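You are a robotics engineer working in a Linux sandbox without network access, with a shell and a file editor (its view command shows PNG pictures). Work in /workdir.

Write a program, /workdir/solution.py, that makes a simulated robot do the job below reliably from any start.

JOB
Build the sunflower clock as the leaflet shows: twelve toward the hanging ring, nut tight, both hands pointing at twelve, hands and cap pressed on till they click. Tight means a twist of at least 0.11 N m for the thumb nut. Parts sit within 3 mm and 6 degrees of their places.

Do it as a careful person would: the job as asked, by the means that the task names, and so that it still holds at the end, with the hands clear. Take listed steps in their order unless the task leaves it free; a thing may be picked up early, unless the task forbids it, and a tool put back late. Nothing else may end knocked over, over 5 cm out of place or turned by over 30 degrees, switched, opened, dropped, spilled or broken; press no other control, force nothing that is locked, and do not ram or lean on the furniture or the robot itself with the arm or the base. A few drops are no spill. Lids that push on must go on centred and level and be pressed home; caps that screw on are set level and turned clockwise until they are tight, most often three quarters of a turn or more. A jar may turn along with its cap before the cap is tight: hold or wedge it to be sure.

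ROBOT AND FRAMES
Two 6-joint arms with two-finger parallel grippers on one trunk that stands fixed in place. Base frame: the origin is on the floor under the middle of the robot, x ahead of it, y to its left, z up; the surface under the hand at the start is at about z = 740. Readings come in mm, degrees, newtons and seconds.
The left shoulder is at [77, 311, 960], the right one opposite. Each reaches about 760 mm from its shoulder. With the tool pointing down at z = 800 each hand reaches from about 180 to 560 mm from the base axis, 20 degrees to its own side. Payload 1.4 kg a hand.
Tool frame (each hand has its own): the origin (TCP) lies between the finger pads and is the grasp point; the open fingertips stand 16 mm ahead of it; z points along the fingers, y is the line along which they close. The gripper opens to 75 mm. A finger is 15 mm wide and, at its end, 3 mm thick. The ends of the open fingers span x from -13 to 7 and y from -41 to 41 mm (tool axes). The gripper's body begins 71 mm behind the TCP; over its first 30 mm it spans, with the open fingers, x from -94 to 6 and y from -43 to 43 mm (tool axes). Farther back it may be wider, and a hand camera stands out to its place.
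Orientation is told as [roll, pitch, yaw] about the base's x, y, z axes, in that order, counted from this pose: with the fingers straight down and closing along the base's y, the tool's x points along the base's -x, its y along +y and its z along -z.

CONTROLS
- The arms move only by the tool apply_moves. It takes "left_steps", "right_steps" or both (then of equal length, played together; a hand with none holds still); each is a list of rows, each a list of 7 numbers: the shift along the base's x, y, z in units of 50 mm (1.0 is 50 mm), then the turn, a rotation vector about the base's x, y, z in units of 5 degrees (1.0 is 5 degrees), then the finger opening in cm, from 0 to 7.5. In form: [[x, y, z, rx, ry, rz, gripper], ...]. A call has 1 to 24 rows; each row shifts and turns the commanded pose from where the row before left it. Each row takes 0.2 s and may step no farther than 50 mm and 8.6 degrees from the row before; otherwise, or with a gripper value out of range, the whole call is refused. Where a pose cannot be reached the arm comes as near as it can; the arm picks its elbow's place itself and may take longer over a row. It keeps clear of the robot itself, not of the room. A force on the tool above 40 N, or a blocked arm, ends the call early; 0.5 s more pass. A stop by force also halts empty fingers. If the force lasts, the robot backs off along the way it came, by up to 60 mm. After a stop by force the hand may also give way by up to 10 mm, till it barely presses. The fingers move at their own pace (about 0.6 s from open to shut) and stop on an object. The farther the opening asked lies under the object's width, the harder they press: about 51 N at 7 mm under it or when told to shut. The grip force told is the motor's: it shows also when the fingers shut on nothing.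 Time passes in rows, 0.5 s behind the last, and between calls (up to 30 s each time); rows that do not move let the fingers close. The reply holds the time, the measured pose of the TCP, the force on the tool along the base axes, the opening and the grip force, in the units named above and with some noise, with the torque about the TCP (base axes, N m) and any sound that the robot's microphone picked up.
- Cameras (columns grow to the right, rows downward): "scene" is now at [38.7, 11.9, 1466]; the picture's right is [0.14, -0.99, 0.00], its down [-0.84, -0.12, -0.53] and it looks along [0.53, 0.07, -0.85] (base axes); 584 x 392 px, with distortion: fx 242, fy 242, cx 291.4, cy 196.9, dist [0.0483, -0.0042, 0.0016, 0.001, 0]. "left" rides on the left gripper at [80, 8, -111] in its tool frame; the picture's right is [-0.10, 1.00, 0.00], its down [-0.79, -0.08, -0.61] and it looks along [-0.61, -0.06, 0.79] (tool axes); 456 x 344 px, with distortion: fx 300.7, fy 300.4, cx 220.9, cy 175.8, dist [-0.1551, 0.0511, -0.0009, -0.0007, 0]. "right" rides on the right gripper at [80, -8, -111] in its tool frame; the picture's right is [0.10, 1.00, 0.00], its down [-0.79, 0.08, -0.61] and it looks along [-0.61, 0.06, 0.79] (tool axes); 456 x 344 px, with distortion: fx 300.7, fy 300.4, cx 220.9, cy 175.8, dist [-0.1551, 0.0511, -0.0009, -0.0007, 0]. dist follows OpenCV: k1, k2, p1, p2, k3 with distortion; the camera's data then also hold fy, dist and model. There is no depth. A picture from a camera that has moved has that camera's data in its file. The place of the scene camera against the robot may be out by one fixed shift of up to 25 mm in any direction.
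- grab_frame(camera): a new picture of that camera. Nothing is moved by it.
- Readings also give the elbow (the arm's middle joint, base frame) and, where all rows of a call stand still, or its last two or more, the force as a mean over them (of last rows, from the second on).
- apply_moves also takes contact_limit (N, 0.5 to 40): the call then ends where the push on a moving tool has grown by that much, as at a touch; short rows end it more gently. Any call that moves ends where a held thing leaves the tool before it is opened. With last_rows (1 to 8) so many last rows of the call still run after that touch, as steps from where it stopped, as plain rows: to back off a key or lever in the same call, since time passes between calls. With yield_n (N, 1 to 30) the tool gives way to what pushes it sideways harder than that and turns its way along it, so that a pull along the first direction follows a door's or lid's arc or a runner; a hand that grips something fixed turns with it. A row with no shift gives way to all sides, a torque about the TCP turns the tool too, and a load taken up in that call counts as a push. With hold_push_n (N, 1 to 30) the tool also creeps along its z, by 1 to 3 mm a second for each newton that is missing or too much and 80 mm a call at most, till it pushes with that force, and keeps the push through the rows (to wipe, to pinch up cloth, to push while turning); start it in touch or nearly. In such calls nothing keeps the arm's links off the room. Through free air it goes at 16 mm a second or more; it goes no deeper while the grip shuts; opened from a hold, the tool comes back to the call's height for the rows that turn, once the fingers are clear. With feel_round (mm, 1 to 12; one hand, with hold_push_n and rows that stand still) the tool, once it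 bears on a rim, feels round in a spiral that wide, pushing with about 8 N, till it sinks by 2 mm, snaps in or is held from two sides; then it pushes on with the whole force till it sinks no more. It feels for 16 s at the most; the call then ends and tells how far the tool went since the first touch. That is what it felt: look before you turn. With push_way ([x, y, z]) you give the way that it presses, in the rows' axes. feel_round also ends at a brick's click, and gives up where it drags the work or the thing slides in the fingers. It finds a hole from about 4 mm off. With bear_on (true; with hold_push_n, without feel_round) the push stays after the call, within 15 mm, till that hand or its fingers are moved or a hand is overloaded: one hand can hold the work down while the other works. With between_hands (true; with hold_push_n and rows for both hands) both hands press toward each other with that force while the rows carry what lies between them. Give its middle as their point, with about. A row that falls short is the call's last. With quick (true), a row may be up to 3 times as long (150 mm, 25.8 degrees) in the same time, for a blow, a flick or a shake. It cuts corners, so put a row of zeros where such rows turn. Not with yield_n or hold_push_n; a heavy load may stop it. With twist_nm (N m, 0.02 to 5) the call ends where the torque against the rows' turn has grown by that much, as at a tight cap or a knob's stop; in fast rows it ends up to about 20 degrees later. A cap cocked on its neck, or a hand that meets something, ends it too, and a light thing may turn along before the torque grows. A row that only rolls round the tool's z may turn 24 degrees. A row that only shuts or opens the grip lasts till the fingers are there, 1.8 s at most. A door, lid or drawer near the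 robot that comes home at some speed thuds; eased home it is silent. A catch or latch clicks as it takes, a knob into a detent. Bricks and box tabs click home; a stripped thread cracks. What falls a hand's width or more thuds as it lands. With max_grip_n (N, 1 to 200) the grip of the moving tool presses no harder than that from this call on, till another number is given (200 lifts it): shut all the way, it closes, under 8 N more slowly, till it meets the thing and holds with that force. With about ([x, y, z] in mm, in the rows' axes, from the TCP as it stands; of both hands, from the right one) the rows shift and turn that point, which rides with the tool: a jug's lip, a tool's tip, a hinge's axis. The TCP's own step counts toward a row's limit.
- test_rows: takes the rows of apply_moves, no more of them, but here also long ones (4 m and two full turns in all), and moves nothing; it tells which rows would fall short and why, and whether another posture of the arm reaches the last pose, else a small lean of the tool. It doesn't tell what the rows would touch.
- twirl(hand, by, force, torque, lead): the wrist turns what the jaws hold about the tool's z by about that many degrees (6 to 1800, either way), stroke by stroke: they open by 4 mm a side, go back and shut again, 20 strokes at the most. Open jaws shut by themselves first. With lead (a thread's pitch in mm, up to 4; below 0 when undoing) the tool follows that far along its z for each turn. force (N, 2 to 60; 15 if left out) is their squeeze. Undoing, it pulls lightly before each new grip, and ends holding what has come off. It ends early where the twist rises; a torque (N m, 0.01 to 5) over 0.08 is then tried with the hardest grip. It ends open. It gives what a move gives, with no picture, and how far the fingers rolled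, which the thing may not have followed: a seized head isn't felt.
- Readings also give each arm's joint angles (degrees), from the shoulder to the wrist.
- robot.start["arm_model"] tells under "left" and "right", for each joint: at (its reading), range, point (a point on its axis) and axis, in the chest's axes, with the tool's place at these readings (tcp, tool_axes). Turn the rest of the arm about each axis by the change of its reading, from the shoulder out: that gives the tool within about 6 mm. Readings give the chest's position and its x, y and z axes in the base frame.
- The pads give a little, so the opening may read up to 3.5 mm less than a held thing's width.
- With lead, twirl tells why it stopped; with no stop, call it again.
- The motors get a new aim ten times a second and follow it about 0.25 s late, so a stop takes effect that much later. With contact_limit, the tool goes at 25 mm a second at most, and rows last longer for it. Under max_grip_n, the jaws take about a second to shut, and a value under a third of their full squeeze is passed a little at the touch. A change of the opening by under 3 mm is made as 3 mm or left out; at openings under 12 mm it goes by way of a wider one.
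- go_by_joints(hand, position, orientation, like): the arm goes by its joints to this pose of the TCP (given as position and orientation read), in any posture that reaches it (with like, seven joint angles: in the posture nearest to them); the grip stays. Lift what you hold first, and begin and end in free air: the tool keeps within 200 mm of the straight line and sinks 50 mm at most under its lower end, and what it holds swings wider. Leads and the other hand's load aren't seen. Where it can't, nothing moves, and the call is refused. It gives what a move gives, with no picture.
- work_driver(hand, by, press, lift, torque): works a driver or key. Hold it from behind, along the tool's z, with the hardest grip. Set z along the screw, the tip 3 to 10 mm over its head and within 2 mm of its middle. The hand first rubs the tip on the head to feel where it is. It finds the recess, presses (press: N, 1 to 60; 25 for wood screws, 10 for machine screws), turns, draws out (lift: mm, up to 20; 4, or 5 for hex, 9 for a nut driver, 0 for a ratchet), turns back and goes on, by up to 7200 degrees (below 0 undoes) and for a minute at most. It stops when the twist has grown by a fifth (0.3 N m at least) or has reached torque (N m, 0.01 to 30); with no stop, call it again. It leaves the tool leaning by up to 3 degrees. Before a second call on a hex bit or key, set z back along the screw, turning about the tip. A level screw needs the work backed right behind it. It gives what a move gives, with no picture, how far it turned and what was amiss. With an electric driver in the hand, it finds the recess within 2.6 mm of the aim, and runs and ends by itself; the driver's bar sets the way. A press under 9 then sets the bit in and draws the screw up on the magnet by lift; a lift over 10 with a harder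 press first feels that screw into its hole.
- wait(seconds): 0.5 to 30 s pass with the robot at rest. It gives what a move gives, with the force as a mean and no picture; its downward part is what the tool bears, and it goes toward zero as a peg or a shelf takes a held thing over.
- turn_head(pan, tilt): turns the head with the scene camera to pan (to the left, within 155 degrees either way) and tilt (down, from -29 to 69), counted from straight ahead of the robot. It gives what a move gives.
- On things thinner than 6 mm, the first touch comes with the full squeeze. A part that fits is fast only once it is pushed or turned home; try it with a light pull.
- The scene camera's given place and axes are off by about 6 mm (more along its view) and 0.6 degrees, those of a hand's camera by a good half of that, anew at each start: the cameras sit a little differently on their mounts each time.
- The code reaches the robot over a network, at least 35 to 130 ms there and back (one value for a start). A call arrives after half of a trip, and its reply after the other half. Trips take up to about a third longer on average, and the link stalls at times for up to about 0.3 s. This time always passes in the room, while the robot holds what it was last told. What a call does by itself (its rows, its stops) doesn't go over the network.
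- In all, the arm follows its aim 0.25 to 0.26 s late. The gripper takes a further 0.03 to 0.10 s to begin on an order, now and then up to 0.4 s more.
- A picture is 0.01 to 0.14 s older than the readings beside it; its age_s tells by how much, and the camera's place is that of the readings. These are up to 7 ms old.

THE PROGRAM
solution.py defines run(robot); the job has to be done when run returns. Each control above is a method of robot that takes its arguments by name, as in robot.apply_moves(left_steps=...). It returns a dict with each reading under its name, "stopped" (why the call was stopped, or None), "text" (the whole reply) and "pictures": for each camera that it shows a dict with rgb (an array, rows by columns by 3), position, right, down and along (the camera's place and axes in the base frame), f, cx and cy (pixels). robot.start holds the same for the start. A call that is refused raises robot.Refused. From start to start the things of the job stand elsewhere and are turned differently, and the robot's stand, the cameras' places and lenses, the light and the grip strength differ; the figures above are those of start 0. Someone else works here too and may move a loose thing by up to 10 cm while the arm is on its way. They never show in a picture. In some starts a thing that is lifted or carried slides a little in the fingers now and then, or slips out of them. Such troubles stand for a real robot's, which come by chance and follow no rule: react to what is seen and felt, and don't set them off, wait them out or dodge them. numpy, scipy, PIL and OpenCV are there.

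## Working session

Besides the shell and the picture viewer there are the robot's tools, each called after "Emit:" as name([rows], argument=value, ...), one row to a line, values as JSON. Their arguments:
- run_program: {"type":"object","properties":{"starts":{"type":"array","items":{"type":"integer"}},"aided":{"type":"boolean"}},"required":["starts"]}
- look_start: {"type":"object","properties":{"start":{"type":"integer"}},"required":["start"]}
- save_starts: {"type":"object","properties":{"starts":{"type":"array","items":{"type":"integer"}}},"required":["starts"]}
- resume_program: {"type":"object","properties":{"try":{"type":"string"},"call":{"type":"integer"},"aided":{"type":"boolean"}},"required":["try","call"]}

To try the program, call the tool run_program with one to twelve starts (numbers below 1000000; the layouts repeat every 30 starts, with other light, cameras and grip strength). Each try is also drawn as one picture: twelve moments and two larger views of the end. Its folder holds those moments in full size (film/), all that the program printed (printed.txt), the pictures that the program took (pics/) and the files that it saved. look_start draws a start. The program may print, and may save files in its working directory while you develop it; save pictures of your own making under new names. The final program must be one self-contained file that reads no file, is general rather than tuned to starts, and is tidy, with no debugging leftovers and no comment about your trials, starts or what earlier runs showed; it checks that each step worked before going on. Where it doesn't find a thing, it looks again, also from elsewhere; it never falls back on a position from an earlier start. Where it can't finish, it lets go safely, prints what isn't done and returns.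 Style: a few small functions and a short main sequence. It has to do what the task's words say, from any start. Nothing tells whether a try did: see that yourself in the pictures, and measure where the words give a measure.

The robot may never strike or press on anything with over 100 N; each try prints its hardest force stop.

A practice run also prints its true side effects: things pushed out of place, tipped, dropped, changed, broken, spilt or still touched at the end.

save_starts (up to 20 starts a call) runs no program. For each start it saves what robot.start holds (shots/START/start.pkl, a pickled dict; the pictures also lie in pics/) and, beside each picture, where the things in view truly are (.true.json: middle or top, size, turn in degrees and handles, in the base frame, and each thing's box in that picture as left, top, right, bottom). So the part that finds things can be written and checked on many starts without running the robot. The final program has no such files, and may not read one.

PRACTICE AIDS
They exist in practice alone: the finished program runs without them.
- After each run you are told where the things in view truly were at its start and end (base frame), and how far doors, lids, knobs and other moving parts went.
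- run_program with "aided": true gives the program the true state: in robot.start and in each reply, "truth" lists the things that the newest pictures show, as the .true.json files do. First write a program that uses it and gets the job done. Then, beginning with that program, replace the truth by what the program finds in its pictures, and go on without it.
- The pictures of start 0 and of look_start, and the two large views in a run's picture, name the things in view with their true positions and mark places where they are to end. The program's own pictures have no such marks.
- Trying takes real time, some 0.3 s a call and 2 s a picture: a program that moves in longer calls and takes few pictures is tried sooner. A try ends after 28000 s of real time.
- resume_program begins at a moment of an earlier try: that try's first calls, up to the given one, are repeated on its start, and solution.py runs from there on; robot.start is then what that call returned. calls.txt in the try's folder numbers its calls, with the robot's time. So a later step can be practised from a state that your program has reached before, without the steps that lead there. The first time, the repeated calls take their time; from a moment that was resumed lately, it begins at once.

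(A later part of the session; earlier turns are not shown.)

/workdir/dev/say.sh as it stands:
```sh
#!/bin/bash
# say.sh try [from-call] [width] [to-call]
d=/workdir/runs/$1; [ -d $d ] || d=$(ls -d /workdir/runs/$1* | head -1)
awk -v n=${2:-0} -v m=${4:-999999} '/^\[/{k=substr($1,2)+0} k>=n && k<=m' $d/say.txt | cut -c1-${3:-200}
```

```bash
cd /workdir; for d in runs/039_*; do echo "== $d"; grep MISS $d/say.txt | cut -c1-160; done; cd dev; python3 slid3.py 039 | tail -30
```

```text
== runs/039_start102
[253 279s]   MISSED in mount the petal does not sit right
== runs/039_start103
[1015 1234s]   MISSED in press_on the hour hand did not click
[1139 1382s]   MISSED in press_on the minute hand did not click
== runs/039_start106
[994 1203s]   MISSED in press_on the hour hand did not click
[1090 1293s]   MISSED in press_on the hour hand did not click
[1174 1375s]   MISSED in press_on the hour hand did not click
[1263 1460s]   MISSED in press_on the hour hand did not click
[1399 1611s]   MISSED in press_on the minute hand did not click
[1462 1688s]   MISSED in pick the left arm was stopped: stopped in row 1 (left hand): the force on the tool passed its limit at 40 N (the readings are from afte
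== runs/039_start107
== runs/039_start111
[1244 1643s]   MISSED in fetch the cap can't be brought to its place
[1419 1940s]   MISSED in fetch the cap can't be brought to its place
== runs/039_start115
[536 578s]   MISSED in close_in the petal is out of reach
== runs/039_start118
[45 76s]   MISSED in drag the right arm was stopped: stopped in row 12 (right hand): the force on the tool passed its limit at 40 N (the readings are from after
[659 711s]   MISSED in sight the face is not where it was
== runs/039_start119
== runs/039_start91
[64 98s]   MISSED in sight the petal is not where it was
== runs/039_start94
== runs/039_start95
[586 624s]   MISSED in mount the petal does not sit right
== runs/039_start98
[561 616s]   MISSED in pick the fingers did not get down beside the petal
039_start106 tighten_nut 739 [-1.1 -0.9  0.3  0.9  0.4 -0.3 -0.5 -0.8] -89.0 [446.   48.8]
039_start106 end         1520 [-0.2 -0.5 -1.  -0.4 -0.5 -0.3 -0.1  0.2] -89.0 [446.   48.8]
039_start107 set_face    624 [ 1.2 -0.1  0.9  0.2  0.7  0.1 -0.3  0.6] -88.0 [447.   48.6]
039_start107 tighten_nut 748 [ 0.2 -0.1  0.9  0.2  0.7  0.1 -0.3  0.6] -88.0 [447.   48.6]
039_start107 end         1110 [ 0.7 -0.1  0.9 -0.3 -0.6  0.1 -1.2  0.3] -88.0 [449.   47.6]
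039_start111 set_face    640 [-0.3 -0.5  0.4 -0.1 -0.6  1.  -0.4  0.3] -88.0 [448.   47.6]
039_start111 tighten_nut 750 [-1.2 -0.5  0.4  0.2 -0.1 -0.5 -0.3  0.6] -88.0 [448.   47.6]
039_start111 end         1496 [-1.2 -0.5  0.4  0.2 -0.1 -0.5 -1.6 -0.3] -88.0 [449.   47.6]
039_start115 set_face    654 [ 0.6  0.1  0.3 -0.4 -1.8 -0.3 -1.   0.7] -89.0 [446.   43.8]
039_start115 tighten_nut 761 [-0.7 -0.9 -1.  -1.7 -0.9  0.6 -1.4 -1.5] -89.0 [446.   44.8]
039_start115 end         1090 [-1.2 -1.  -1.4 -2.  -0.6  0.1 -1.2 -1.9] -88.0 [445.   46.6]
039_start118 set_face    651 [ 0.2  0.5 -0.   0.2  0.7  0.1 -1.7 -0.7] -88.0 [419.   43.6]
039_start118 set_face    659 [ 0.2  0.5 -0.   0.2  0.7  0.1 -1.7 -0.7] -88.0 [419.   43.6]
039_start118 tighten_nut 776 [ 0.7 -0.1 -0.9 -1.   0.3  0.6 -1.3  0.3] -88.0 [418.   44.6]
039_start118 end         1118 [ 1.2 -0.3 -0.8 -1.   0.2  0.4 -1.5 -0.1] -87.0 [418.   44.4]
039_start119 set_face    589 [ 1.6 -0.1 -0.   0.6  0.3  0.1 -0.3  0.3] 2.0 [445.4  48. ]
039_start119 tighten_nut 700 [ 0.2 -1.  -0.   1.   0.8  0.1 -0.8  0.3] 2.0 [445.4  48. ]
039_start119 end         1073 [-0.1 -1.  -0.9  0.6  1.2  0.1 -0.8  0.3] 2.0 [444.4  49. ]
039_start91 set_face    608 [ 0.2  0.3 -0.4 -0.3 -0.6  0.1  1.  -0.3] -88.0 [445.   50.6]
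039_start91 tighten_nut 711 [-0.3  0.8 -0.4 -1.3  0.3 -0.5 -0.3 -0.7] -88.0 [445.   50.6]
039_start91 end         1148 [ 0.6  0.5 -0.3 -1.1 -0.7 -0.9 -0.5 -0.7] -92.0 [443.   51.4]
039_start94 set_face    680 [-0.7  1.   0.7 -0.1  0.9 -0.3 -1.  -0.6] -89.0 [445.   43.8]
039_start94 tighten_nut 802 [-0.7  1.   0.7 -0.1  0.9 -0.3 -1.  -0.6] -89.0 [445.   43.8]
039_start94 end         1183 [-0.2  0.1 -0.6 -0.4  0.4 -0.3 -0.5 -1.1] -89.0 [447.   43.8]
039_start95 set_face    647 [ 0.7  0.5  0.9  0.6 -0.6 -0.3  0.1 -0.7] -88.0 [446.   46.6]
039_start95 tighten_nut 746 [ 0.7  0.5  0.9  0.6 -0.6  0.1 -1.2 -1. ] -88.0 [446.   46.6]
039_start95 end         1086 [-1.2 -0.5  0.9  0.6  0.3  0.4 -1.6 -1.6] -88.0 [443.   48.6]
039_start98 set_face    653 [ 1.5  1.   0.3 -1.   0.   0.6  0.3 -0.6] -89.0 [445.   43.8]
039_start98 tighten_nut 768 [ 0.2  0.1 -0.6 -1.4  0.   0.  -0.1 -1.5] -89.0 [445.   44.8]
039_start98 end         1177 [ 0.6  0.1 -0.6 -1.  -0.4  0.  -0.1 -1.5] -89.0 [445.   44.8]
```

```bash
cd /workdir/dev; ./say.sh 039_start106 925 175 1100 | grep -v "errors" | cut -c1-175 | head -150
```

```text
[929 1145s]   located hour hand[ 445.7 -323.4  747.6  -59.8] tilt 0.03 true [455.0, -337.0, 753.0] -150.0 tilt 0
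[929 1145s]   -> set R tool[ 445.1 -317.1  763.6   95.2] lean 16 to[447.1  47.7 813.5   0.3]
[929 1145s] lift  hour hand[ 445.7 -323.4  747.6  -59.8] R [ 445.1 -317.1  763.6  -84.8]
[931 1147s]   sight hour hand[ 445.6 -325.1  747.4  -59.9] 0.93
[932 1148s]      edge [ -2.92  -4.11 -16.79] 0.0 z -14.79 sh 0.93 lag [-0.   1.3 -0.3 -0.3 -1.   0.6] F [-1.9 -0.8  3.4]
[933 1149s]      edge [-2.9  -0.21 -3.66] 0.0 z -18.96 sh 0.93 lag [-0.1  1.1  0.   0.4  0.9  0.6] F [-3.4 -0.4  1.6]
[934 1150s]      edge [1.53 0.1  0.  ] 0.0 z -18.9 sh 0.93 lag [ 0.1  1.1 -0.  -0.8 -0.7  0.6] F [-1.8  0.   0.7]
[935 1151s]      edge [ 0  0 -5] 0.0 z -21.97 sh 0.93 lag [-0.   1.4 -0.  -0.8 -0.7  0.6] F [-2.9 -0.7  2.6]
[936 1152s]      edge [ 0  0 -5] 0.0 z -22.15 sh 0.93 lag [-0.   2.2  0.  -1.4 -0.6  0.6] F [-2.6  0.3  6.1]
[937 1153s]      edge [ 0  0 -5] 0.0 z -22.27 sh 0.93 lag [-0.2  2.6  0.  -2.1  0.3  0.6] F [-6.4  0.6  8.8]
[938 1154s]   picked at [ 3.5 -0.1  3.1] w 15.7 F [-5.  -0.3  8.5]
[939 1154s]   hold [ 1.5 -0.3 16.4] d [ 3.3  0.4  0.7  0.9 -0.2 -2.7] share 0.73 at [ 447.7 -326.1  749.6  -62.6] tilt 0.83 true [456.0, -339.0, 754.0] -152.0 tilt 0
[940 1156s] approach  R [-0.   0.  38.7 -0. ]
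[943 1161s]   hold [ 1.5 -0.3 16.8] d [ 0.1 -0.1 -0.4 -0.   0.1  0.2] share 0.9 at [441.9  54.6 861.6   1.1] tilt 2.62 true [454.0, 51.0, 864.0] -88.0 tilt 2
[943 1161s]   clock [448.1  52.5 774.1   1. ] d [ 1.   4.9 -0.7  0.1  0.3  0.7] tilt 0.35 share 0.91 true [458.0, 49.0, 794.0] -89.0 tilt 0
[943 1161s]   dial None clock [448.1  52.5 774.1   1. ]
[943 1161s]   located clock back[447.9  52.8 774.1   1. ] tilt 0.24 true [458.0, 49.0, 794.0] -89.0 tilt 0
[944 1163s] insert  R [-0.   0.  38.7 -0. ] ((27.30 0.60) (11.30 0.40))
[946 1164s]      edge [ 4.5  -2.01 -6.93] -0.0 z 72.85 sh 0.93 lag [-0.   1.6 -0.6 -0.6 -1.2  0.6] F [-3.4 -4.3 -0.1]
[948 1166s]      edge [ 1.54  1.28 -3.19] 0.0 z 69.5 sh 0.92 lag [ 0.2  1.5 -0.5 -0.8 -1.2  0.6] F [-3.4 -6.1  0.2]
[950 1167s]      edge [0.63 0.59 0.  ] 0.0 z 69.23 sh 0.95 lag [ 0.2  1.4 -0.6 -0.5 -1.   0.6] F [-2.1 -4.3  0.9]
[952 1168s]      edge [-0.88 -0.05  0.  ] 0.0 z 69.11 sh 0.9 lag [ 0.2  1.4 -0.6  1.2  0.9  0.5] F [ 0.5 -0.5  0.7]
[954 1170s]      edge [-0.94 -0.17  0.  ] 0.0 z 67.92 sh 0.93 lag [ 0.2  1.4 -0.5  0.7  0.9  0.5] F [-1.8 -3.7  0.4]
[956 1171s]      edge [1.23 0.94 0.  ] -0.0 z 67.83 sh 0.91 lag [ 0.2  1.3 -0.6 -0.5 -0.8  0.5] F [-4.8 -7.8  0.3]
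[958 1172s]      edge [1.38 0.88 0.  ] -0.0 z 67.83 sh 0.91 lag [ 0.2  1.3 -0.6 -0.9 -1.   0.5] F [-4.1 -6.5  0. ]
[960 1174s]      edge [1.29 0.72 0.  ] -0.0 z 68.08 sh 0.9 lag [ 0.2  1.3 -0.6 -0.8 -1.2  0.5] F [-4.9 -7.4  0.6]
[962 1175s]      edge [ 0.69 -0.37 -2.  ] -0.0 z 68.96 sh 0.92 lag [ 0.2  1.7 -0.7 -0.3 -1.2  0.5] F [-2.5 -3.8  0.8]
[964 1176s]      edge [-1.37 -1.79 -2.  ] -0.0 z 64.61 sh 0.94 lag [ 0.2  1.4 -0.5  0.8 -1.   0.4] F [-2.3 -5.4  0.3]
[965 1176s]   lower -> True
[966 1178s]      edge [ 0.41  1.12 -7.86] -0.0 z 56.47 sh 0.93 lag [ 0.2  1.4 -0.5 -0.5  0.7  0.4] F [-3.  -5.3  1. ]
[968 1180s]      edge [ 0.77  0.9  -3.28] -0.0 z 53.52 sh 0.92 lag [ 0.2  1.3 -0.4 -0.4  0.6  0.5] F [-1.3 -2.2  1.4]
[970 1181s]      edge [-0.53 -1.23  0.  ] -0.0 z 52.73 sh 0.91 lag [ 0.2  1.2 -0.6  0.8 -0.7  0.4] F [-4.  -6.   0.5]
[972 1182s]      edge [1.   0.63 0.  ] -0.0 z 52.45 sh 0.93 lag [ 0.2  1.2 -0.6 -0.4 -0.8  0.4] F [-4.6 -6.5  2. ]
[974 1184s]      edge [0.96 0.63 0.  ] -0.0 z 52.45 sh 0.96 lag [ 0.2  1.1 -0.6 -0.7 -0.9  0.4] F [-5.1 -6.8  1.6]
[976 1185s]      edge [1.01 0.53 0.  ] -0.0 z 52.74 sh 0.96 lag [ 0.2  1.1 -0.6 -0.5 -1.1  0.4] F [-3.3 -5.7  0.3]
[978 1186s]      edge [-0.15 -1.17  0.  ] -0.0 z 53.06 sh 0.96 lag [ 0.2  1.1 -0.4  0.4 -1.1  0.5] F [-5.4 -7.8  0.1]
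[980 1188s]      edge [0.77 0.8  0.  ] -0.0 z 53.18 sh 0.94 lag [ 0.2  1.1 -0.6 -0.4 -1.1  0.4] F [-4.5 -6.5  0.7]
[982 1189s]      edge [ 0.76  0.79 -2.  ] -0.0 z 50.9 sh 0.95 lag [ 0.2  1.2 -0.3 -0.7 -1.1  0.4] F [-4.3 -7.6  1.4]
[984 1190s]      edge [ 0.09  0.12 -2.  ] -0.0 z 47.57 sh 0.96 lag [ 0.2  1.2 -0.3 -0.8 -1.1  0.4] F [-5.9 -8.1 -0.1]
[985 1190s]   lower -> True
[986 1192s]    push 4 False z 42.22 lag [ 0.2  2.2  1.5  0.4  2.1 -0.1] F [-5.4 -7.4  4.8]
[987 1193s]    push 8 False z 40.74 lag [0.1 4.1 2.2 0.7 3.5 0.3] F [-4.  -5.  11.2]
[988 1194s]    push 12 False z 39.95 lag [-0.2  5.5  2.7  1.3  5.3  0.4] F [-0.6  1.2 14.6]
[989 1196s]    push 16 False z 38.79 lag [-0.4  6.9  3.3  1.6  6.6  0.8] F [-2.4  1.  18.6]
[990 1197s]    push 20 False z 36.57 lag [-0.6  8.   3.9  1.7  8.8  1. ] F [-1.6  2.  21.2]
[991 1198s]    push 24 False z 34.82 lag [-1.   8.9  4.7  1.8 11.6  1.5] F [-2.9  0.  24.3]
[992 1201s]    >> apply_moves stopped in row 12 (right hand): the arm was blocked (hand on something outside); the commanded pose is now the measured one
[993 1202s]    press 30 False z 42.29 F [-0.8 -0.4  1.1]
[994 1203s]    push 0 False z 42.5 lag [-0.1  0.  -0.1  0.   0.  -0. ] F [0.4 0.5 0.3]
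[994 1203s]   MISSED in press_on the hour hand did not click
[994 1203s] free_hand  L
[996 1205s] free_hand  R
[997 1208s] set_down R [ 445.6 -325.1  747.4  -59.9]
[1004 1220s] press_on  hour hand [ 0.   0.  38.7  0. ]
[1004 1220s] fetch  hour hand[ 444.9 -326.8  751.3  -59.5] [447.5  53.7 812.9   1. ]
[1007 1223s]   located hour hand[ 444.  -322.8  747.4  -57.7] tilt 0.01 true [454.0, -337.0, 753.0] -147.0 tilt 0
[1007 1223s]   -> set R tool[ 443.2 -316.5  763.4   97.3] lean 16 to[447.5  53.7 812.9   1. ]
[1007 1223s] lift  hour hand[ 444.  -322.8  747.4  -57.7] R [ 443.2 -316.5  763.4  -82.7]
[1009 1226s]   sight hour hand[ 443.9 -324.4  746.9  -57.7] 0.96
[1010 1227s]      edge [ -0.89  -4.52 -14.39] 0.0 z -15.98 sh 0.96 lag [ 0.1  1.2 -0.2 -0.8 -1.3  0.3] F [-1.7  0.5  1.6]
[1011 1228s]      edge [-0.43 -1.19 -3.02] 0.0 z -15.72 sh 0.96 lag [-0.   1.5 -0.1 -0.2 -1.   0.3] F [-0.5  0.3  3.6]
[1012 1228s]      edge [-3.24  0.23 -3.28] 0.0 z -18.2 sh 0.96 lag [0.  1.7 0.  0.8 0.8 0.3] F [-1.4 -0.1  1.4]
[1013 1230s]      edge [-1.23  0.74 -0.8 ] 0.0 z -19.42 sh 0.96 lag [0.  1.7 0.  0.8 0.8 0.3] F [-1.3  0.5  2.2]
[1014 1230s]      edge [ 0  0 -5] 0.0 z -22.22 sh 0.96 lag [ 0.   2.  -0.1 -1.4  0.8  0.3] F [-2.4  0.4  6.3]
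[1015 1232s]      edge [ 0  0 -5] 0.0 z -22.7 sh 0.96 lag [-0.1  2.7  0.  -1.7  0.9  0.3] F [-4.9  0.1  8.3]
[1016 1233s]   picked at [1.4 1.3 3.3] w 15.4 F [-4.  -0.5  7.9]
[1017 1233s]   hold [ 3.  -0.3 17.1] d [ 2.6  1.1  0.4  0.9 -0.3 -3. ] share 0.85 at [ 446.3 -324.4  749.3  -60.8] tilt 0.93 true [456.0, -337.0, 754.0] -150.0 tilt 0
[1018 1234s] approach  R [ 0.   0.  38.7  0. ]
[1021 1239s]   hold [ 3.  -0.2 17.3] d [ 0.  -0.1 -0.1 -0.   0.   0.2] share 0.93 at [442.8  61.1 861.8   1.6] tilt 2.84 true [454.0, 59.0, 864.0] -88.0 tilt 1
[1021 1239s]   clock [449.3  51.1 774.2   0.8] d [ 1.9 -2.8  0.  -0.  -0.  -0.3] tilt 0.36 share 0.92 true [458.0, 49.0, 794.0] -89.0 tilt 0
[1021 1239s]   dial None clock [449.3  51.1 774.2   0.8]
[1021 1239s]   located clock back[449.4  51.1 774.1   0.7] tilt 0.29 true [458.0, 49.0, 794.0] -89.0 tilt 0
[1022 1241s] insert  R [ 0.   0.  38.7  0. ] ((27.30 0.60) (11.30 0.40))
[1024 1242s]      edge [ 1.43 -2.46 -8.71] -0.0 z 69.37 sh 0.96 lag [ 0.1  0.8 -0.4 -0.8 -1.2  0.6] F [-3.7 -5.6 -0.4]
[1026 1244s]      edge [0.7  1.26 0.  ] -0.0 z 70.5 sh 0.96 lag [ 0.1  0.9 -0.6  0.2  0.6  0.5] F [0.7 2.4 0.3]
[1028 1245s]      edge [-2.29 -2.31 -2.  ] -0.0 z 68.51 sh 0.95 lag [ 0.2  1.1 -0.3  0.2  0.8  0.5] F [-4.5 -7.8  0.3]
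[1030 1246s]      edge [1.22 1.84 0.  ] -0.0 z 68.53 sh 0.93 lag [ 0.2  1.1 -0.6 -0.5  0.8  0.5] F [-3.3 -5.2  0.4]
[1032 1248s]      edge [1.18 1.56 0.  ] -0.0 z 68.34 sh 0.92 lag [ 0.3  1.1 -0.7 -0.5  0.4  0.3] F [-3.4 -3.6  0.5]
[1034 1249s]      edge [ 0.39 -1.04  0.  ] -0.0 z 68.09 sh 0.94 lag [ 0.2  1.1 -0.7  0.8 -0.9  0.3] F [-2.6 -5.4  0.1]
[1036 1250s]      edge [1.72 0.5  0.  ] -0.0 z 68.54 sh 0.93 lag [ 0.2  1.1 -0.6 -0.5 -1.   0.3] F [-3.  -5.4 -0.1]
[1038 1252s]      edge [1.2  1.08 0.  ] -0.0 z 68.73 sh 0.92 lag [ 0.2  1.1 -0.6 -0.5 -1.   0.3] F [-1.8 -3.2  0.1]
[1040 1253s]      edge [ 0.24 -0.33 -2.  ] -0.0 z 69.13 sh 0.94 lag [ 0.2  1.3 -0.6 -0.1 -1.1  0.3] F [-0.1 -2.9  1.1]
[1042 1254s]      edge [-0.79 -1.75 -2.  ] -0.0 z 68.92 sh 0.94 lag [ 0.2  1.5 -0.6  1.1 -1.   0.3] F [-3.8 -3.8  0.4]
[1044 1256s]      edge [-0.6 -0.5 -2. ] -0.0 z 65.26 sh 0.94 lag [ 0.2  1.4 -0.5  0.7  0.6  0.3] F [-5.  -7.6 -0.6]
[1046 1257s]      edge [ 0.64  1.12 -2.  ] -0.0 z 62.01 sh 0.94 lag [ 0.3  1.2 -0.4 -0.4  0.6  0.3] F [-4.8 -7.  -0.2]
[1047 1257s]   lower -> True
[1048 1259s]      edge [ 0.72  1.04 -6.72] -0.0 z 55.61 sh 0.89 lag [ 0.2  0.9 -0.  -1.2  0.6  0.3] F [-5.8 -8.3  0.3]
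[1050 1260s]      edge [ 0.83  0.8  -2.72] -0.0 z 55.27 sh 0.93 lag [ 0.2  1.1 -0.  -1.1 -0.7  0.3] F [-5.5 -8.9 -1. ]
[1052 1262s]      edge [-0.37 -0.91 -2.53] -0.0 z 54.55 sh 0.91 lag [ 0.2  1.1 -0.1  0.1 -0.7  0.3] F [-5.5 -8.  -0.3]
[1054 1263s]      edge [ 1.05  0.84 -2.1 ] -0.0 z 53.88 sh 0.92 lag [ 0.2  1.  -0.1 -0.5 -0.8  0.3] F [-5.2 -7.9  0.4]
[1056 1264s]      edge [ 0.13 -0.42  0.  ] -0.0 z 54.79 sh 0.93 lag [ 0.2  0.9 -0.3  0.4 -0.9  0.3] F [-5.3 -8.4  1.3]
[1058 1266s]      edge [ 1.02  0.71 -2.13] -0.0 z 54.4 sh 0.93 lag [ 0.2  1.3 -0.5 -0.4 -1.   0.3] F [-5.  -6.   0.7]
[1060 1267s]      edge [ 0.98  0.85 -2.  ] -0.0 z 52.4 sh 0.93 lag [ 0.2  1.  -0.1 -1.  -1.   0.3] F [-5.6 -9.   0.3]
[1062 1268s]      edge [ 0.41 -0.02  0.  ] -0.0 z 53.82 sh 0.96 lag [ 0.2  1.  -0.4 -0.6 -0.8  0.3] F [-5.3 -7.9  0.9]
[1064 1270s]      edge [-0.86 -0.13 -2.  ] -0.0 z 52.77 sh 0.97 lag [ 0.2  1.3 -0.6 -0.5  0.7  0.3] F [-4.4 -6.8 -0.8]
[1066 1271s]      edge [-0.8  -0.11  0.  ] -0.0 z 52.67 sh 0.98 lag [ 0.2  1.3 -0.5  0.6  0.9  0.3] F [-5.1 -7.5  0.2]
[1068 1272s]      edge [0.42 1.29 0.  ] -0.0 z 52.23 sh 0.97 lag [ 0.2  1.3 -0.7 -0.3  0.9  0.3] F [-5.4 -6.5  0.6]
[1070 1274s]      edge [0.97 0.66 0.  ] -0.0 z 52.41 sh 0.94 lag [ 0.2  1.3 -0.6 -0.2 -0.7  0.3] F [-1.7 -2.7  0.6]
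[1072 1275s]      edge [ 0.44 -0.31  0.  ] -0.0 z 52.31 sh 0.96 lag [ 0.2  1.3 -0.7 -0.2 -0.9  0.3] F [-4.5 -5.8 -0.1]
[1074 1276s]      edge [ 0.44 -0.39 -2.  ] -0.0 z 52.11 sh 0.95 lag [ 0.2  1.4 -0.6 -0.3 -1.1  0.3] F [-3.4 -5.7  1.5]
[1076 1278s]      edge [ 0.27 -0.67 -2.  ] -0.0 z 51.48 sh 0.96 lag [ 0.2  1.5 -0.6 -0.3 -1.   0.3] F [-3.7 -6.2  1.7]
[1078 1279s]      edge [-0.28  0.03 -2.  ] -0.0 z 50.54 sh 0.95 lag [ 0.2  1.7 -0.6 -0.4  0.6  0.3] F [-2.7 -6.4  0.6]
[1080 1280s]      edge [-0.35 -0.13 -2.  ] -0.0 z 47.19 sh 0.97 lag [ 0.2  1.5 -0.8 -0.4  0.7  0.3] F [-4.  -5.5  0. ]
[1081 1280s]   lower -> True
[1082 1282s]    push 4 False z 42.32 lag [ 0.2  2.4  0.7  1.   1.8 -0.1] F [ 0.3 -0.3  5.4]
[1083 1283s]    push 8 False z 40.69 lag [-0.   3.8  1.8  1.1  3.5  0.4] F [ 1.5  1.7 10.8]
[1084 1284s]    push 12 False z 39.52 lag [-0.2  5.2  2.7  1.2  4.8  0.5] F [-1.8  1.2 13.1]
[1085 1285s]    push 16 False z 38.9 lag [-0.4  6.6  3.3  1.3  6.2  0.9] F [-1.8  0.4 17.7]
[1086 1286s]    push 20 False z 37.65 lag [-0.6  7.8  3.9  1.6  8.1  1.1] F [-1.7  0.2 20.6]
[1087 1288s]    push 24 False z 35.34 lag [-0.8  8.8  4.5  1.6 10.5  1.6] F [-1.8  1.9 25.2]
[1088 1291s]    >> apply_moves stopped in row 12 (right hand): the arm was blocked (hand on something outside); the commanded pose is now the measured one
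[1089 1292s]    press 30 False z 43.61 F [-3.7 -2.4  1.8]
[1090 1293s]    push 0 False z 43.84 lag [-0.1  0.   0.   0.   0.1 -0. ] F [-1.1 -0.6  0.1]
[1090 1293s]   MISSED in press_on the hour hand did not click
[1090 1293s] free_hand  L
[1092 1295s] free_hand  R
[1093 1298s] set_down R [ 443.9 -324.4  746.9  -57.7]
[1100 1310s] press_on  hour hand [ 0.   0.  38.7  0. ]
[1100 1310s] fetch  hour hand[ 444.6 -328.1  749.9  -57.9] [447.3  53.8 812.7   1.1]
```

```bash
cd /workdir/dev; for s in 106 103; do echo == $s; ./say.sh 039_start$s 900 165 | grep "push\|press\|MISS\|-> set\|picked\|hold\|>>" | grep -v "press_on  " | cut -c1-150; done
```

```text
== 106
[918 1125s]   picked at [ 0.1 -1.8  0.8] w 16.8 F [-3.4 -0.3  9. ]
[919 1125s]   hold [ 2.1  0.1 16.6] d [ 0.2 -1.7 -0.  -0.6  0.5  3.4] share 0.91 at [ 442.6 -334.2  747.7    2.6] tilt 0.72 true [461.0, -332.0, 753.0
[929 1145s]   -> set R tool[ 445.1 -317.1  763.6   95.2] lean 16 to[447.1  47.7 813.5   0.3]
[938 1154s]   picked at [ 3.5 -0.1  3.1] w 15.7 F [-5.  -0.3  8.5]
[939 1154s]   hold [ 1.5 -0.3 16.4] d [ 3.3  0.4  0.7  0.9 -0.2 -2.7] share 0.73 at [ 447.7 -326.1  749.6  -62.6] tilt 0.83 true [456.0, -339.0, 754.0
[943 1161s]   hold [ 1.5 -0.3 16.8] d [ 0.1 -0.1 -0.4 -0.   0.1  0.2] share 0.9 at [441.9  54.6 861.6   1.1] tilt 2.62 true [454.0, 51.0, 864.0] -88.0
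[986 1192s]    push 4 False z 42.22 lag [ 0.2  2.2  1.5  0.4  2.1 -0.1] F [-5.4 -7.4  4.8]
[987 1193s]    push 8 False z 40.74 lag [0.1 4.1 2.2 0.7 3.5 0.3] F [-4.  -5.  11.2]
[988 1194s]    push 12 False z 39.95 lag [-0.2  5.5  2.7  1.3  5.3  0.4] F [-0.6  1.2 14.6]
[989 1196s]    push 16 False z 38.79 lag [-0.4  6.9  3.3  1.6  6.6  0.8] F [-2.4  1.  18.6]
[990 1197s]    push 20 False z 36.57 lag [-0.6  8.   3.9  1.7  8.8  1. ] F [-1.6  2.  21.2]
[991 1198s]    push 24 False z 34.82 lag [-1.   8.9  4.7  1.8 11.6  1.5] F [-2.9  0.  24.3]
[992 1201s]    >> apply_moves stopped in row 12 (right hand): the arm was blocked (hand on something outside); the commanded pose is now the measured 
[993 1202s]    press 30 False z 42.29 F [-0.8 -0.4  1.1]
[994 1203s]    push 0 False z 42.5 lag [-0.1  0.  -0.1  0.   0.  -0. ] F [0.4 0.5 0.3]
[994 1203s]   MISSED in press_on the hour hand did not click
[1007 1223s]   -> set R tool[ 443.2 -316.5  763.4   97.3] lean 16 to[447.5  53.7 812.9   1. ]
[1016 1233s]   picked at [1.4 1.3 3.3] w 15.4 F [-4.  -0.5  7.9]
[1017 1233s]   hold [ 3.  -0.3 17.1] d [ 2.6  1.1  0.4  0.9 -0.3 -3. ] share 0.85 at [ 446.3 -324.4  749.3  -60.8] tilt 0.93 true [456.0, -337.0, 754.
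[1021 1239s]   hold [ 3.  -0.2 17.3] d [ 0.  -0.1 -0.1 -0.   0.   0.2] share 0.93 at [442.8  61.1 861.8   1.6] tilt 2.84 true [454.0, 59.0, 864.0] -88
[1082 1282s]    push 4 False z 42.32 lag [ 0.2  2.4  0.7  1.   1.8 -0.1] F [ 0.3 -0.3  5.4]
[1083 1283s]    push 8 False z 40.69 lag [-0.   3.8  1.8  1.1  3.5  0.4] F [ 1.5  1.7 10.8]
[1084 1284s]    push 12 False z 39.52 lag [-0.2  5.2  2.7  1.2  4.8  0.5] F [-1.8  1.2 13.1]
[1085 1285s]    push 16 False z 38.9 lag [-0.4  6.6  3.3  1.3  6.2  0.9] F [-1.8  0.4 17.7]
[1086 1286s]    push 20 False z 37.65 lag [-0.6  7.8  3.9  1.6  8.1  1.1] F [-1.7  0.2 20.6]
[1087 1288s]    push 24 False z 35.34 lag [-0.8  8.8  4.5  1.6 10.5  1.6] F [-1.8  1.9 25.2]
[1088 1291s]    >> apply_moves stopped in row 12 (right hand): the arm was blocked (hand on something outside); the commanded pose is now the measured
[1089 1292s]    press 30 False z 43.61 F [-3.7 -2.4  1.8]
[1090 1293s]    push 0 False z 43.84 lag [-0.1  0.   0.   0.   0.1 -0. ] F [-1.1 -0.6  0.1]
[1090 1293s]   MISSED in press_on the hour hand did not click
[1103 1313s]   -> set R tool[ 444.  -318.6  763.4   99.6] lean 16 to[447.3  53.8 812.7   1.1]
[1112 1323s]   picked at [4.2 0.6 3.5] w 15.7 F [-3.8  0.8  8. ]
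[1113 1323s]   hold [ 0.2 -0.1 16.3] d [ 2.8  1.4  0.5  0.8 -0.2 -2.4] share 0.75 at [ 447.4 -326.2  749.6  -57.9] tilt 0.82 true [458.0, -339.0, 754.
[1117 1330s]   hold [ 0.3 -0.3 16.8] d [ 0.3  0.  -0.4 -0.   0.  -0. ] share 0.89 at [445.7  58.2 864.    1.3] tilt 2.75 true [457.0, 56.0, 867.0] -88
[1166 1364s]    push 4 False z 42.06 lag [ 0.1  2.6  0.8  1.   1.9 -0.1] F [-0.9 -1.7  5.4]
[1167 1366s]    push 8 False z 40.84 lag [-0.   4.3  1.9  1.1  3.3  0.4] F [-0.3  0.7 10.5]
[1168 1367s]    push 12 False z 39.44 lag [-0.4  5.5  2.8  1.2  5.2  0.6] F [-3.9 -1.9 14.8]
[1169 1368s]    push 16 False z 38.6 lag [-0.4  6.8  3.6  1.3  6.6  0.8] F [-3.8 -1.2 18.2]
[1170 1369s]    push 20 False z 37.54 lag [-0.7  8.1  4.   1.7  8.8  1.2] F [-3.4 -0.7 22. ]
[1171 1370s]    push 24 False z 34.91 lag [-1.   9.   4.5  1.7 11.4  1.5] F [-5.1  0.1 23.9]
[1172 1374s]    >> apply_moves stopped in row 12 (right hand): the arm was blocked (hand on something outside); the commanded pose is now the measured
[1173 1374s]    press 30 False z 41.98 F [-0.3 -0.6  1.1]
[1174 1375s]    push 0 False z 41.98 lag [-0. -0.  0.  0.  0.  0.] F [-1.6 -2.9  0.4]
[1174 1375s]   MISSED in press_on the hour hand did not click
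[1187 1396s]   -> set R tool[ 444.1 -321.2  763.2  100.5] lean 16 to[447.6  53.6 812.7   1. ]
[1197 1406s]   picked at [2.8 0.3 3.5] w 15.7 F [-5.2 -0.5  6.4]
[1198 1406s]   hold [ 0.8 -0.3 16.6] d [ 2.1  0.9  0.3  0.9 -0.2 -2.6] share 0.8 at [ 447.2 -327.6  749.5  -57. ] tilt 0.75 true [457.0, -341.0, 754.0
[1202 1413s]   hold [ 0.9 -0.3 17. ] d [ 0.2 -0.1 -0.3 -0.   0.   0.2] share 0.89 at [446.1  58.6 861.4   1.4] tilt 2.6 true [457.0, 56.0, 865.0] -88.
[1255 1449s]    push 4 False z 42.18 lag [ 0.1  2.3  0.8  1.2  1.7 -0.2] F [0.7 0.9 4.7]
[1256 1450s]    push 8 False z 40.49 lag [-0.1  3.8  1.9  1.3  3.3  0.3] F [ 1.6  4.  10.8]
[1257 1451s]    push 12 False z 39.36 lag [-0.4  5.2  2.6  1.6  4.8  0.4] F [ 0.9  2.7 14.3]
[1258 1452s]    push 16 False z 38.08 lag [-0.5  6.4  3.6  1.9  6.1  0.7] F [-0.9  1.6 16.8]
[1259 1454s]    push 20 False z 36.46 lag [-0.7  8.   3.6  2.6  8.   0.9] F [-1.7  1.  20.6]
[1260 1455s]    push 24 False z 34.72 lag [-0.9  9.   4.3  2.8 10.6  1.2] F [-2.8  3.3 24.5]
[1261 1458s]    >> apply_moves stopped in row 12 (right hand): the arm was blocked (hand on something outside); the commanded pose is now the measured
[1262 1459s]    press 30 False z 41.71 F [-0.8 -0.8  0. ]
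[1263 1460s]    push 0 False z 41.91 lag [-0.1  0.   0.  -0.  -0.   0. ] F [1.7 1.6 0.9]
[1263 1460s]   MISSED in press_on the hour hand did not click
[1276 1480s]   -> set R tool[ 441.3 -321.4  763.2  100.9] lean 16 to[447.6  53.3 812.6   1. ]
[1284 1489s]   picked at [0.5 2.1 3. ] w 15.7 F [-3.8 -0.4  7.7]
[1285 1489s]   hold [ 2.7 -0.2 17.5] d [ 1.6  1.9  0.   1.  -0.4 -3.2] share 0.83 at [ 444.5 -327.8  748.9  -57.4] tilt 0.92 true [455.0, -342.0, 754.
[1289 1495s]   hold [ 2.8 -0.2 17.5] d [ 0.1 -0.   0.1 -0.  -0.1  0.1] share 0.94 at [446.4  57.2 860.6   1.2] tilt 2.37 true [458.0, 55.0, 864.0] -88
[1328 1522s]    push 4 False z 41.77 lag [ 0.1  2.4  0.9  1.   1.7 -0.1] F [-1.2 -1.8  5.2]
[1329 1523s]    push 8 False z 40.34 lag [-0.1  3.7  2.5  0.9  2.8  0.2] F [-1.9 -1.3  8.9]
[1330 1524s]    push 12 False z 39.3 lag [-0.3  5.2  2.7  1.7  4.8  0.5] F [ 0.7  1.6 14.4]
[1331 1526s]    >> apply_moves heard: snap
[1331 1526s]    push 16 True z 37.35 lag [-0.7  6.7  2.5  2.9  6.9  0.7] F [-0.7  3.4 18.9]
[1332 1527s]    push 0 True z 41.43 lag [-0.2  0.3  0.1  0.5  0.5  0.3] F [-1.7 -2.8  1.1]
[1350 1552s]   picked at [ 5.4 -2.2  1. ] w 16.8 F [-10.1   0.3   5.3]
[1351 1552s]   hold [ 6.9 -0.3 15.7] d [ 0.6 -2.4  0.1 -0.8  0.2  3.9] share 0.86 at [ 554.1 -359.9  747.8    3.7] tilt 0.9 true [582.0, -356.0, 754.0
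[1361 1572s]   -> set R tool[ 492.6 -331.   765.6   96.2] lean 16 to[447.9  53.5 823.9   1.1]
[1371 1582s]   picked at [5.  1.3 2. ] w 15.7 F [-3.9  0.1  5.4]
[1372 1582s]   hold [ 1.2 -0.3 16.2] d [ 4.5  1.8  0.9  1.1 -0.6 -3.6] share 0.94 at [ 496.3 -340.5  749.9  -62.8] tilt 1.07 true [510.0, -361.0, 754.
[1376 1589s]   hold [ 1.2 -0.3 16.2] d [-0.  -0.  -0.  -0.1 -0.   0.1] share 0.82 at [443.9  58.8 861.7   1.6] tilt 1.56 true [466.0, 56.0, 864.0] -88
[1391 1600s]    push 4 False z 53.63 lag [ 0.2  2.1  1.   1.2  2.  -0.2] F [-1.8 -1.1  3.3]
[1392 1601s]    push 8 False z 51.98 lag [-0.   4.   2.4  0.9  3.3  0.3] F [-2.1 -1.5  9.8]
[1393 1602s]    push 12 False z 50.51 lag [-0.1  5.3  3.1  1.2  4.8  0.4] F [-4.4 -3.5 14.3]
[1394 1604s]    push 16 False z 49.52 lag [-0.5  6.9  3.   2.2  6.9  0.8] F [-3.6 -1.6 17.7]
[1395 1605s]    push 20 False z 47.34 lag [-0.6  8.   3.9  1.9  8.7  1.2] F [-2.   0.4 21.2]
[1396 1606s]    push 24 False z 46.23 lag [-0.9  9.2  4.4  2.4 11.4  1.3] F [-3.   1.1 24.5]
[1397 1609s]    >> apply_moves stopped in row 12 (right hand): the arm was blocked (hand on something outside); the commanded pose is now the measured
[1398 1610s]    press 30 False z 53.57 F [-2.7 -3.3  1. ]
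[1399 1611s]    push 0 False z 53.98 lag [-0.   0.   0.   0.   0.   0.1] F [-1.2 -0.1  1.2]
[1399 1611s]   MISSED in press_on the minute hand did not click
[1412 1631s]   -> set R tool[ 490.4 -333.3  765.1   97.1] lean 16 to[447.9  53.6 823.8   1. ]
[1420 1640s]   picked at [4.3 0.7 2.3] w 15.7 F [-6.2  0.9  8.4]
[1421 1640s]   hold [ 0.1 -0.3 16.2] d [ 2.8  1.6  0.5  0.8 -0.4 -2.7] share 0.94 at [ 493.7 -341.6  749.5  -60.8] tilt 0.87 true [508.0, -362.0, 754.
[1425 1646s]   hold [ 0.1 -0.3 16.3] d [ 0.  -0.  -0.1 -0.1 -0.   0.1] share 0.87 at [444.   60.6 858.3   1.7] tilt 1.31 true [465.0, 59.0, 861.0] -88
[1442 1658s]    push 4 False z 54.65 lag [ 0.2  2.1  0.7  1.3  1.5 -0.3] F [ 0.9 -0.6  1.5]
[1443 1660s]    push 8 False z 51.72 lag [0.  3.9 2.  1.1 2.8 0.3] F [-0.6 -0.8  9.3]
[1444 1661s]    push 12 False z 50.56 lag [-0.2  5.5  2.5  1.7  4.4  0.4] F [-0.8  0.4 13.5]
[1445 1662s]    >> apply_moves heard: snap
[1445 1662s]    push 16 True z 48.83 lag [-0.5  6.6  3.2  2.1  6.2  0.6] F [-2.4  0.1 18.9]
[1446 1664s]    push 0 True z 52.72 lag [-0.2  0.3  0.1  0.3  0.4  0.1] F [-2.1 -2.6  1.1]
[1454 1679s]   -> set L tool[330.6 241.2 755.8 -15.8] lean 10 to[447.8  53.4 832.6 -29.1]
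[1462 1688s]    >> apply_moves stopped in row 1 (left hand): the force on the tool passed its limit at 40 N (the readings are from after the stop); th
[1462 1688s]   MISSED in pick the left arm was stopped: stopped in row 1 (left hand): the force on the tool passed its limit at 40 N (the readings are
[1469 1698s]   -> set L tool[329.9 244.2 756.1 -15.2] lean 16 to[447.8  53.4 832.6 -29.1]
[1479 1709s]   picked at [ 0.8 -1.8  0.4] w 13.6 F [-5.5  0.1 16.8]
[1480 1709s]   hold [ 2.8  0.2 16.8] d [ 0.2 -1.6  0.  -0.2  0.   0.8] share 0.94 at [332.6 243.3 737.5 -14.4] tilt 0.24 true [332.0, 241.0, 746.0] -2
[1484 1715s]   hold [ 2.7  0.3 16.9] d [ 0.1  0.  -0.1 -0.   0.   0. ] share 0.94 at [446.4  52.3 861.2 -29.3] tilt 1.47 true [444.0, 53.0, 868.0] -42
[1511 1734s]    push 4 False z 60.36 lag [ 0.   2.6  1.1  0.7  0.1 -0. ] F [-0.5  0.3  6.2]
[1512 1735s]    push 8 False z 59.48 lag [ 0.   3.8  2.   1.2 -0.1  0.1] F [ 0.3 -0.7 10.1]
[1513 1736s]    push 12 False z 58.39 lag [ 0.1  4.9  2.9  1.8 -0.3  0.2] F [ 0.   1.  15.2]
[1514 1737s]    >> apply_moves heard: snap
[1514 1737s]    push 16 True z 56.9 lag [-0.1  6.3  3.3  2.4 -0.4  0.2] F [ 1.  -1.4 19.3]
[1515 1739s]    push 0 True z 60.33 lag [-0.1  0.4  0.1 -0.1 -0.2  0.1] F [-1.1  2.5  0.5]
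== 103
[916 1131s]    >> apply_moves left hand out of reach, approached as far as the arm can: row 1 (row 1: the arm can't take that pose from this posture; 
[933 1153s]   picked at [ 0.5 -2.7  1. ] w 16.7 F [-6.  -1.8  7.8]
[934 1153s]   hold [ 2.1  0.  16.6] d [ 0.5 -2.7  0.  -0.5  0.4  3.2] share 0.92 at [ 445.7 -232.3  746.7    3.8] tilt 0.71 true [461.0, -232.0, 754.0
[944 1173s]   -> set R tool[ 446.9 -218.2  763.    95.5] lean 16 to[445.4  49.1 814.    2.2]
[951 1181s]   picked at [ 2.3 -1.2  4.1] w 15.6 F [-4.4 -0.5  5.3]
[952 1181s]   hold [ 1.2  0.1 16.5] d [ 1.7 -1.1  0.5  0.   0.2  0.2] share 0.82 at [ 448.  -227.2  749.5  -59.7] tilt 0.34 true [454.0, -240.0, 754.0
[956 1188s]   hold [ 1.3  0.1 16.9] d [ 0.1 -0.  -0.3  0.   0.1 -0. ] share 0.89 at [443.9  53.4 864.5   2.5] tilt 2.62 true [457.0, 51.0, 868.0] -88.
[1007 1224s]    push 4 False z 41.82 lag [-0.   3.   0.9  0.5  2.1  0.1] F [-1.2 -1.9  5.8]
[1008 1225s]    push 8 False z 40.28 lag [0.  4.1 2.  0.7 3.2 0.4] F [-0.5  0.6  9.6]
[1009 1226s]    push 12 False z 39.27 lag [-0.2  5.5  2.5  1.3  5.2  0.7] F [-0.4  1.8 14.2]
[1010 1227s]    push 16 False z 38.3 lag [-0.3  6.8  3.2  1.5  6.7  1. ] F [-1.7  0.6 18.9]
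[1011 1228s]    push 20 False z 36.11 lag [-0.4  8.1  3.9  1.5  8.3  1.3] F [-1.5  1.6 21. ]
[1012 1230s]    push 24 False z 35.1 lag [-0.8  9.   4.8  1.6 11.2  1.9] F [-2.8  0.2 25.5]
[1013 1232s]    >> apply_moves stopped in row 11 (right hand): the arm was blocked (hand on something outside); the commanded pose is now the measured
[1014 1233s]    press 30 False z 41.45 F [-1.5 -0.8  0.8]
[1015 1234s]    push 0 False z 41.54 lag [-0.  -0.   0.1 -0.1 -0.  -0. ] F [-2.2 -1.6 -0.7]
[1015 1234s]   MISSED in press_on the hour hand did not click
[1028 1255s]   -> set R tool[ 444.9 -215.9  764.    94.9] lean 16 to[447.9  53.6 812.2   2.2]
[1037 1265s]   picked at [-1.  -0.2  3. ] w 15.6 F [-5.6 -1.9  9.3]
[1038 1265s]   hold [ 2.1 -0.  17.5] d [-0.4 -0.4 -0.2  0.1  0.2  0.1] share 0.86 at [ 445.8 -223.5  747.9  -60.3] tilt 0.55 true [452.0, -237.0, 754.
[1042 1272s]   hold [ 2.   0.1 17.8] d [-0.1 -0.1 -0.3 -0.   0.   0.2] share 0.95 at [446.7  53.4 858.6   2.2] tilt 1.7 true [461.0, 50.0, 863.0] -88.
[1073 1295s]    push 4 False z 40.89 lag [0.1 2.6 0.7 0.7 1.9 0. ] F [-1.5 -2.5  5.3]
[1074 1296s]    push 8 False z 39.68 lag [0.  4.3 1.8 0.9 3.1 0.3] F [-1.2 -0.6  9.4]
[1075 1297s]    push 12 False z 38.77 lag [-0.1  5.5  2.7  1.2  5.   0.4] F [-3.2 -2.8 14.8]
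[1076 1298s]    >> apply_moves heard: snap
[1076 1298s]    push 16 True z 37.26 lag [-0.3  7.   3.1  1.8  6.   0.8] F [-3.  -0.5 18.2]
[1077 1300s]    push 0 True z 40.85 lag [-0.   0.3 -0.1  0.4  0.5  0.1] F [2.1 4.9 1.9]
[1094 1325s]   picked at [ 2.1 -2.2  1.1] w 16.7 F [-5.4 -1.2  6.6]
[1095 1325s]   hold [ 3.5 -0.1 16.5] d [ 0.8 -2.2  0.2 -0.8  0.5  2.9] share 0.68 at [ 556.2 -257.3  747.3    3.7] tilt 1.35 true [582.0, -256.0, 753.
[1105 1345s]   -> set R tool[ 508.1 -207.6  762.7   95. ] lean 16 to[446.3  55.  823.5   2.6]
[1113 1353s]   picked at [ 2.5 -0.4  3.9] w 15.6 F [-6.  -1.   5.5]
[1114 1353s]   hold [ 1.6  0.  16.6] d [ 2.4 -0.4  0.6 -0.1  0.3  0.5] share 0.9 at [ 509.7 -217.2  749.1  -59.8] tilt 0.5 true [520.0, -238.0, 754.0]
[1118 1361s]   hold [ 1.5  0.1 16.8] d [-0.1 -0.  -0.2  0.   0.1 -0.1] share 0.86 at [443.8  59.6 859.6   3. ] tilt 1.48 true [468.0, 58.0, 863.0] -88
[1131 1371s]    push 4 False z 52.54 lag [ 0.1  1.8  0.8  1.1  2.1 -0. ] F [-0.4 -2.5  5.3]
[1132 1372s]    push 8 False z 50.88 lag [-0.1  4.1  1.9  0.9  3.7  0.4] F [-3.4 -5.9 10. ]
[1133 1373s]    push 12 False z 49.79 lag [-0.2  5.4  2.8  1.   5.6  0.6] F [-3.6 -4.6 14.6]
[1134 1374s]    push 16 False z 49.17 lag [-0.4  6.9  3.2  1.6  6.9  0.9] F [-2.3  1.6 17.8]
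[1135 1376s]    push 20 False z 48.26 lag [-0.6  8.   4.   1.7  9.2  1.4] F [-4.9 -0.3 21. ]
[1136 1377s]    push 24 False z 45.97 lag [-0.9  9.1  4.5  1.6 11.7  1.9] F [-5.8 -1.4 25.4]
[1137 1380s]    >> apply_moves stopped in row 12 (right hand): the arm was blocked (hand on something outside); the commanded pose is now the measured
[1138 1381s]    press 30 False z 51.7 F [-0.2  0.7  1.6]
[1139 1382s]    push 0 False z 51.89 lag [-0.  -0.   0.1 -0.  -0.   0.1] F [-1.1 -1.4  1.3]
[1139 1382s]   MISSED in press_on the minute hand did not click
[1152 1403s]   -> set R tool[ 510.2 -207.4  765.4   93.4] lean 17 to[446.2  55.3 823.5   2.6]
[1161 1413s]   picked at [ 2.1 -1.4  3.6] w 15.6 F [-2.9 -1.   4.3]
[1162 1413s]   hold [ 0.6  0.  16.7] d [ 1.  -1.   0.2 -0.5  0.5  2.1] share 0.94 at [ 510.9 -216.4  749.3  -59.8] tilt 0.54 true [522.0, -238.0, 754.
[1166 1420s]   hold [ 0.4  0.1 16.8] d [-0.2  0.  -0.2  0.1  0.2 -0.2] share 0.8 at [446.5  57.5 862.4   2.4] tilt 1.49 true [472.0, 55.0, 866.0] -88.
[1189 1437s]    push 4 False z 53.3 lag [0.1 2.2 0.8 1.2 1.6 0.1] F [1.6 1.  3.1]
[1190 1438s]    push 8 False z 50.57 lag [-0.1  4.   2.1  1.   3.   0.3] F [-1.4 -1.6  8.9]
[1191 1439s]    push 12 False z 49.86 lag [-0.2  5.5  2.8  1.2  5.1  0.4] F [-0.1  0.2 14. ]
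[1192 1440s]    push 16 False z 49.04 lag [-0.4  6.9  3.2  1.7  6.9  0.8] F [-1.3  2.  18. ]
[1193 1442s]    >> apply_moves heard: snap
[1193 1442s]    push 20 True z 47.53 lag [-0.6  8.   4.2  1.6  8.5  1.1] F [-2.1  0.1 20.6]
[1194 1444s]    push 0 True z 51.66 lag [-0.1  0.2  0.1  0.5  0.8  0. ] F [1.  2.2 2.3]
[1206 1468s]   -> set L tool[263.6 457.4 755.9  74.4] lean 10 to[446.4  54.7 832.6 -27.4]
[1214 1478s]   picked at [ 2.  -1.2 -0. ] w 13.6 F [-3.6 -3.2 15.7]
[1215 1478s]   hold [ 3.7 -0.1 16.4] d [ 0.4 -1.3 -0.  -0.   0.   0.2] share 0.77 at [262.9 457.9 738.3  74.6] tilt 0.1 true [267.0, 456.0, 746.0] 60.
[1220 1488s]   hold [ 3.8 -0.2 16.4] d [-0.1 -0.1 -0.   0.  -0.  -0. ] share 0.8 at [445.8  50.6 864.5 -28.5] tilt 2.42 true [444.0, 53.0, 872.0] -43.
[1231 1497s]    push 4 False z 60.02 lag [ 0.1  2.1  1.3  0.4 -0.2 -0.1] F [-1.8  0.9  6.3]
[1232 1498s]    push 8 False z 58.73 lag [-0.   3.8  2.3  0.3  0.2  0.1] F [-0.4  1.2 10. ]
[1233 1499s]    push 12 False z 57.86 lag [ 0.   5.1  3.   0.3  0.1 -0.1] F [-2.7  1.2 14.9]
[1234 1500s]    >> apply_moves heard: snap
[1234 1500s]    push 16 True z 55.97 lag [-0.   6.3  3.7  0.6  0.3 -0.1] F [ 1.8 -0.7 19.2]
[1235 1502s]    push 0 True z 60.1 lag [-0.   0.5  0.1 -0.2  0.1 -0.1] F [ 3.2 -1.7  2.6]
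```

```bash
cd /workdir/runs; for d in 039_* 038_*; do echo -n "$d: "; grep -h "push\|press 30\|-> set" $d/say.txt | awk '/-> set/{l=$0} /push [0-9]+ True/ && !/push 0/{ match(l,/lean [0-9]+/); printf "%s@%s(%s) ", $4, substr(l,RSTART+5,RLENGTH-5), substr(l,index(l,"set ")+4,1)} /press 30/{printf "P30:%s ", $5}'; echo; done
```

```text
039_start102: 12@16(R) 16@16(R) 16@10(L) 
039_start103: P30:False 16@16(R) P30:False 20@17(R) 16@10(L) 
039_start106: P30:False P30:False P30:False P30:False 16@16(R) P30:False 16@16(R) 16@16(L) 
039_start107: 8@16(R) 12@16(R) 20@10(L) 
039_start111: 16@16(R) 16@16(R) 16@10(L) 
039_start115: 16@16(R) 20@16(R) 16@10(L) 
039_start118: 16@16(R) 20@16(R) 12@10(L) 
039_start119: 20@16(R) 20@16(R) 16@10(L) 
039_start91: 12@16(R) 16@16(R) 20@10(L) 
039_start94: 16@16(R) 16@16(R) 12@10(L) 
039_start95: 20@16(R) 16@16(R) 12@9(L) 
039_start98: 16@16(R) 16@16(R) 12@10(L) 
038_start61: 
038_start62: 16@16(R) 12@16(R) 20@10(L) 
038_start64: 
038_start72: 
038_start73: 
038_start74: 12@16(R) 12@10(L) 16@10(L) 
038_start76: 
038_start77: 
038_start79: 16@16(R) 16@16(R) 12@10(L) 
038_start81: 
038_start83: 20@16(R) 16@16(R) 16@16(L) 
038_start89: 
```

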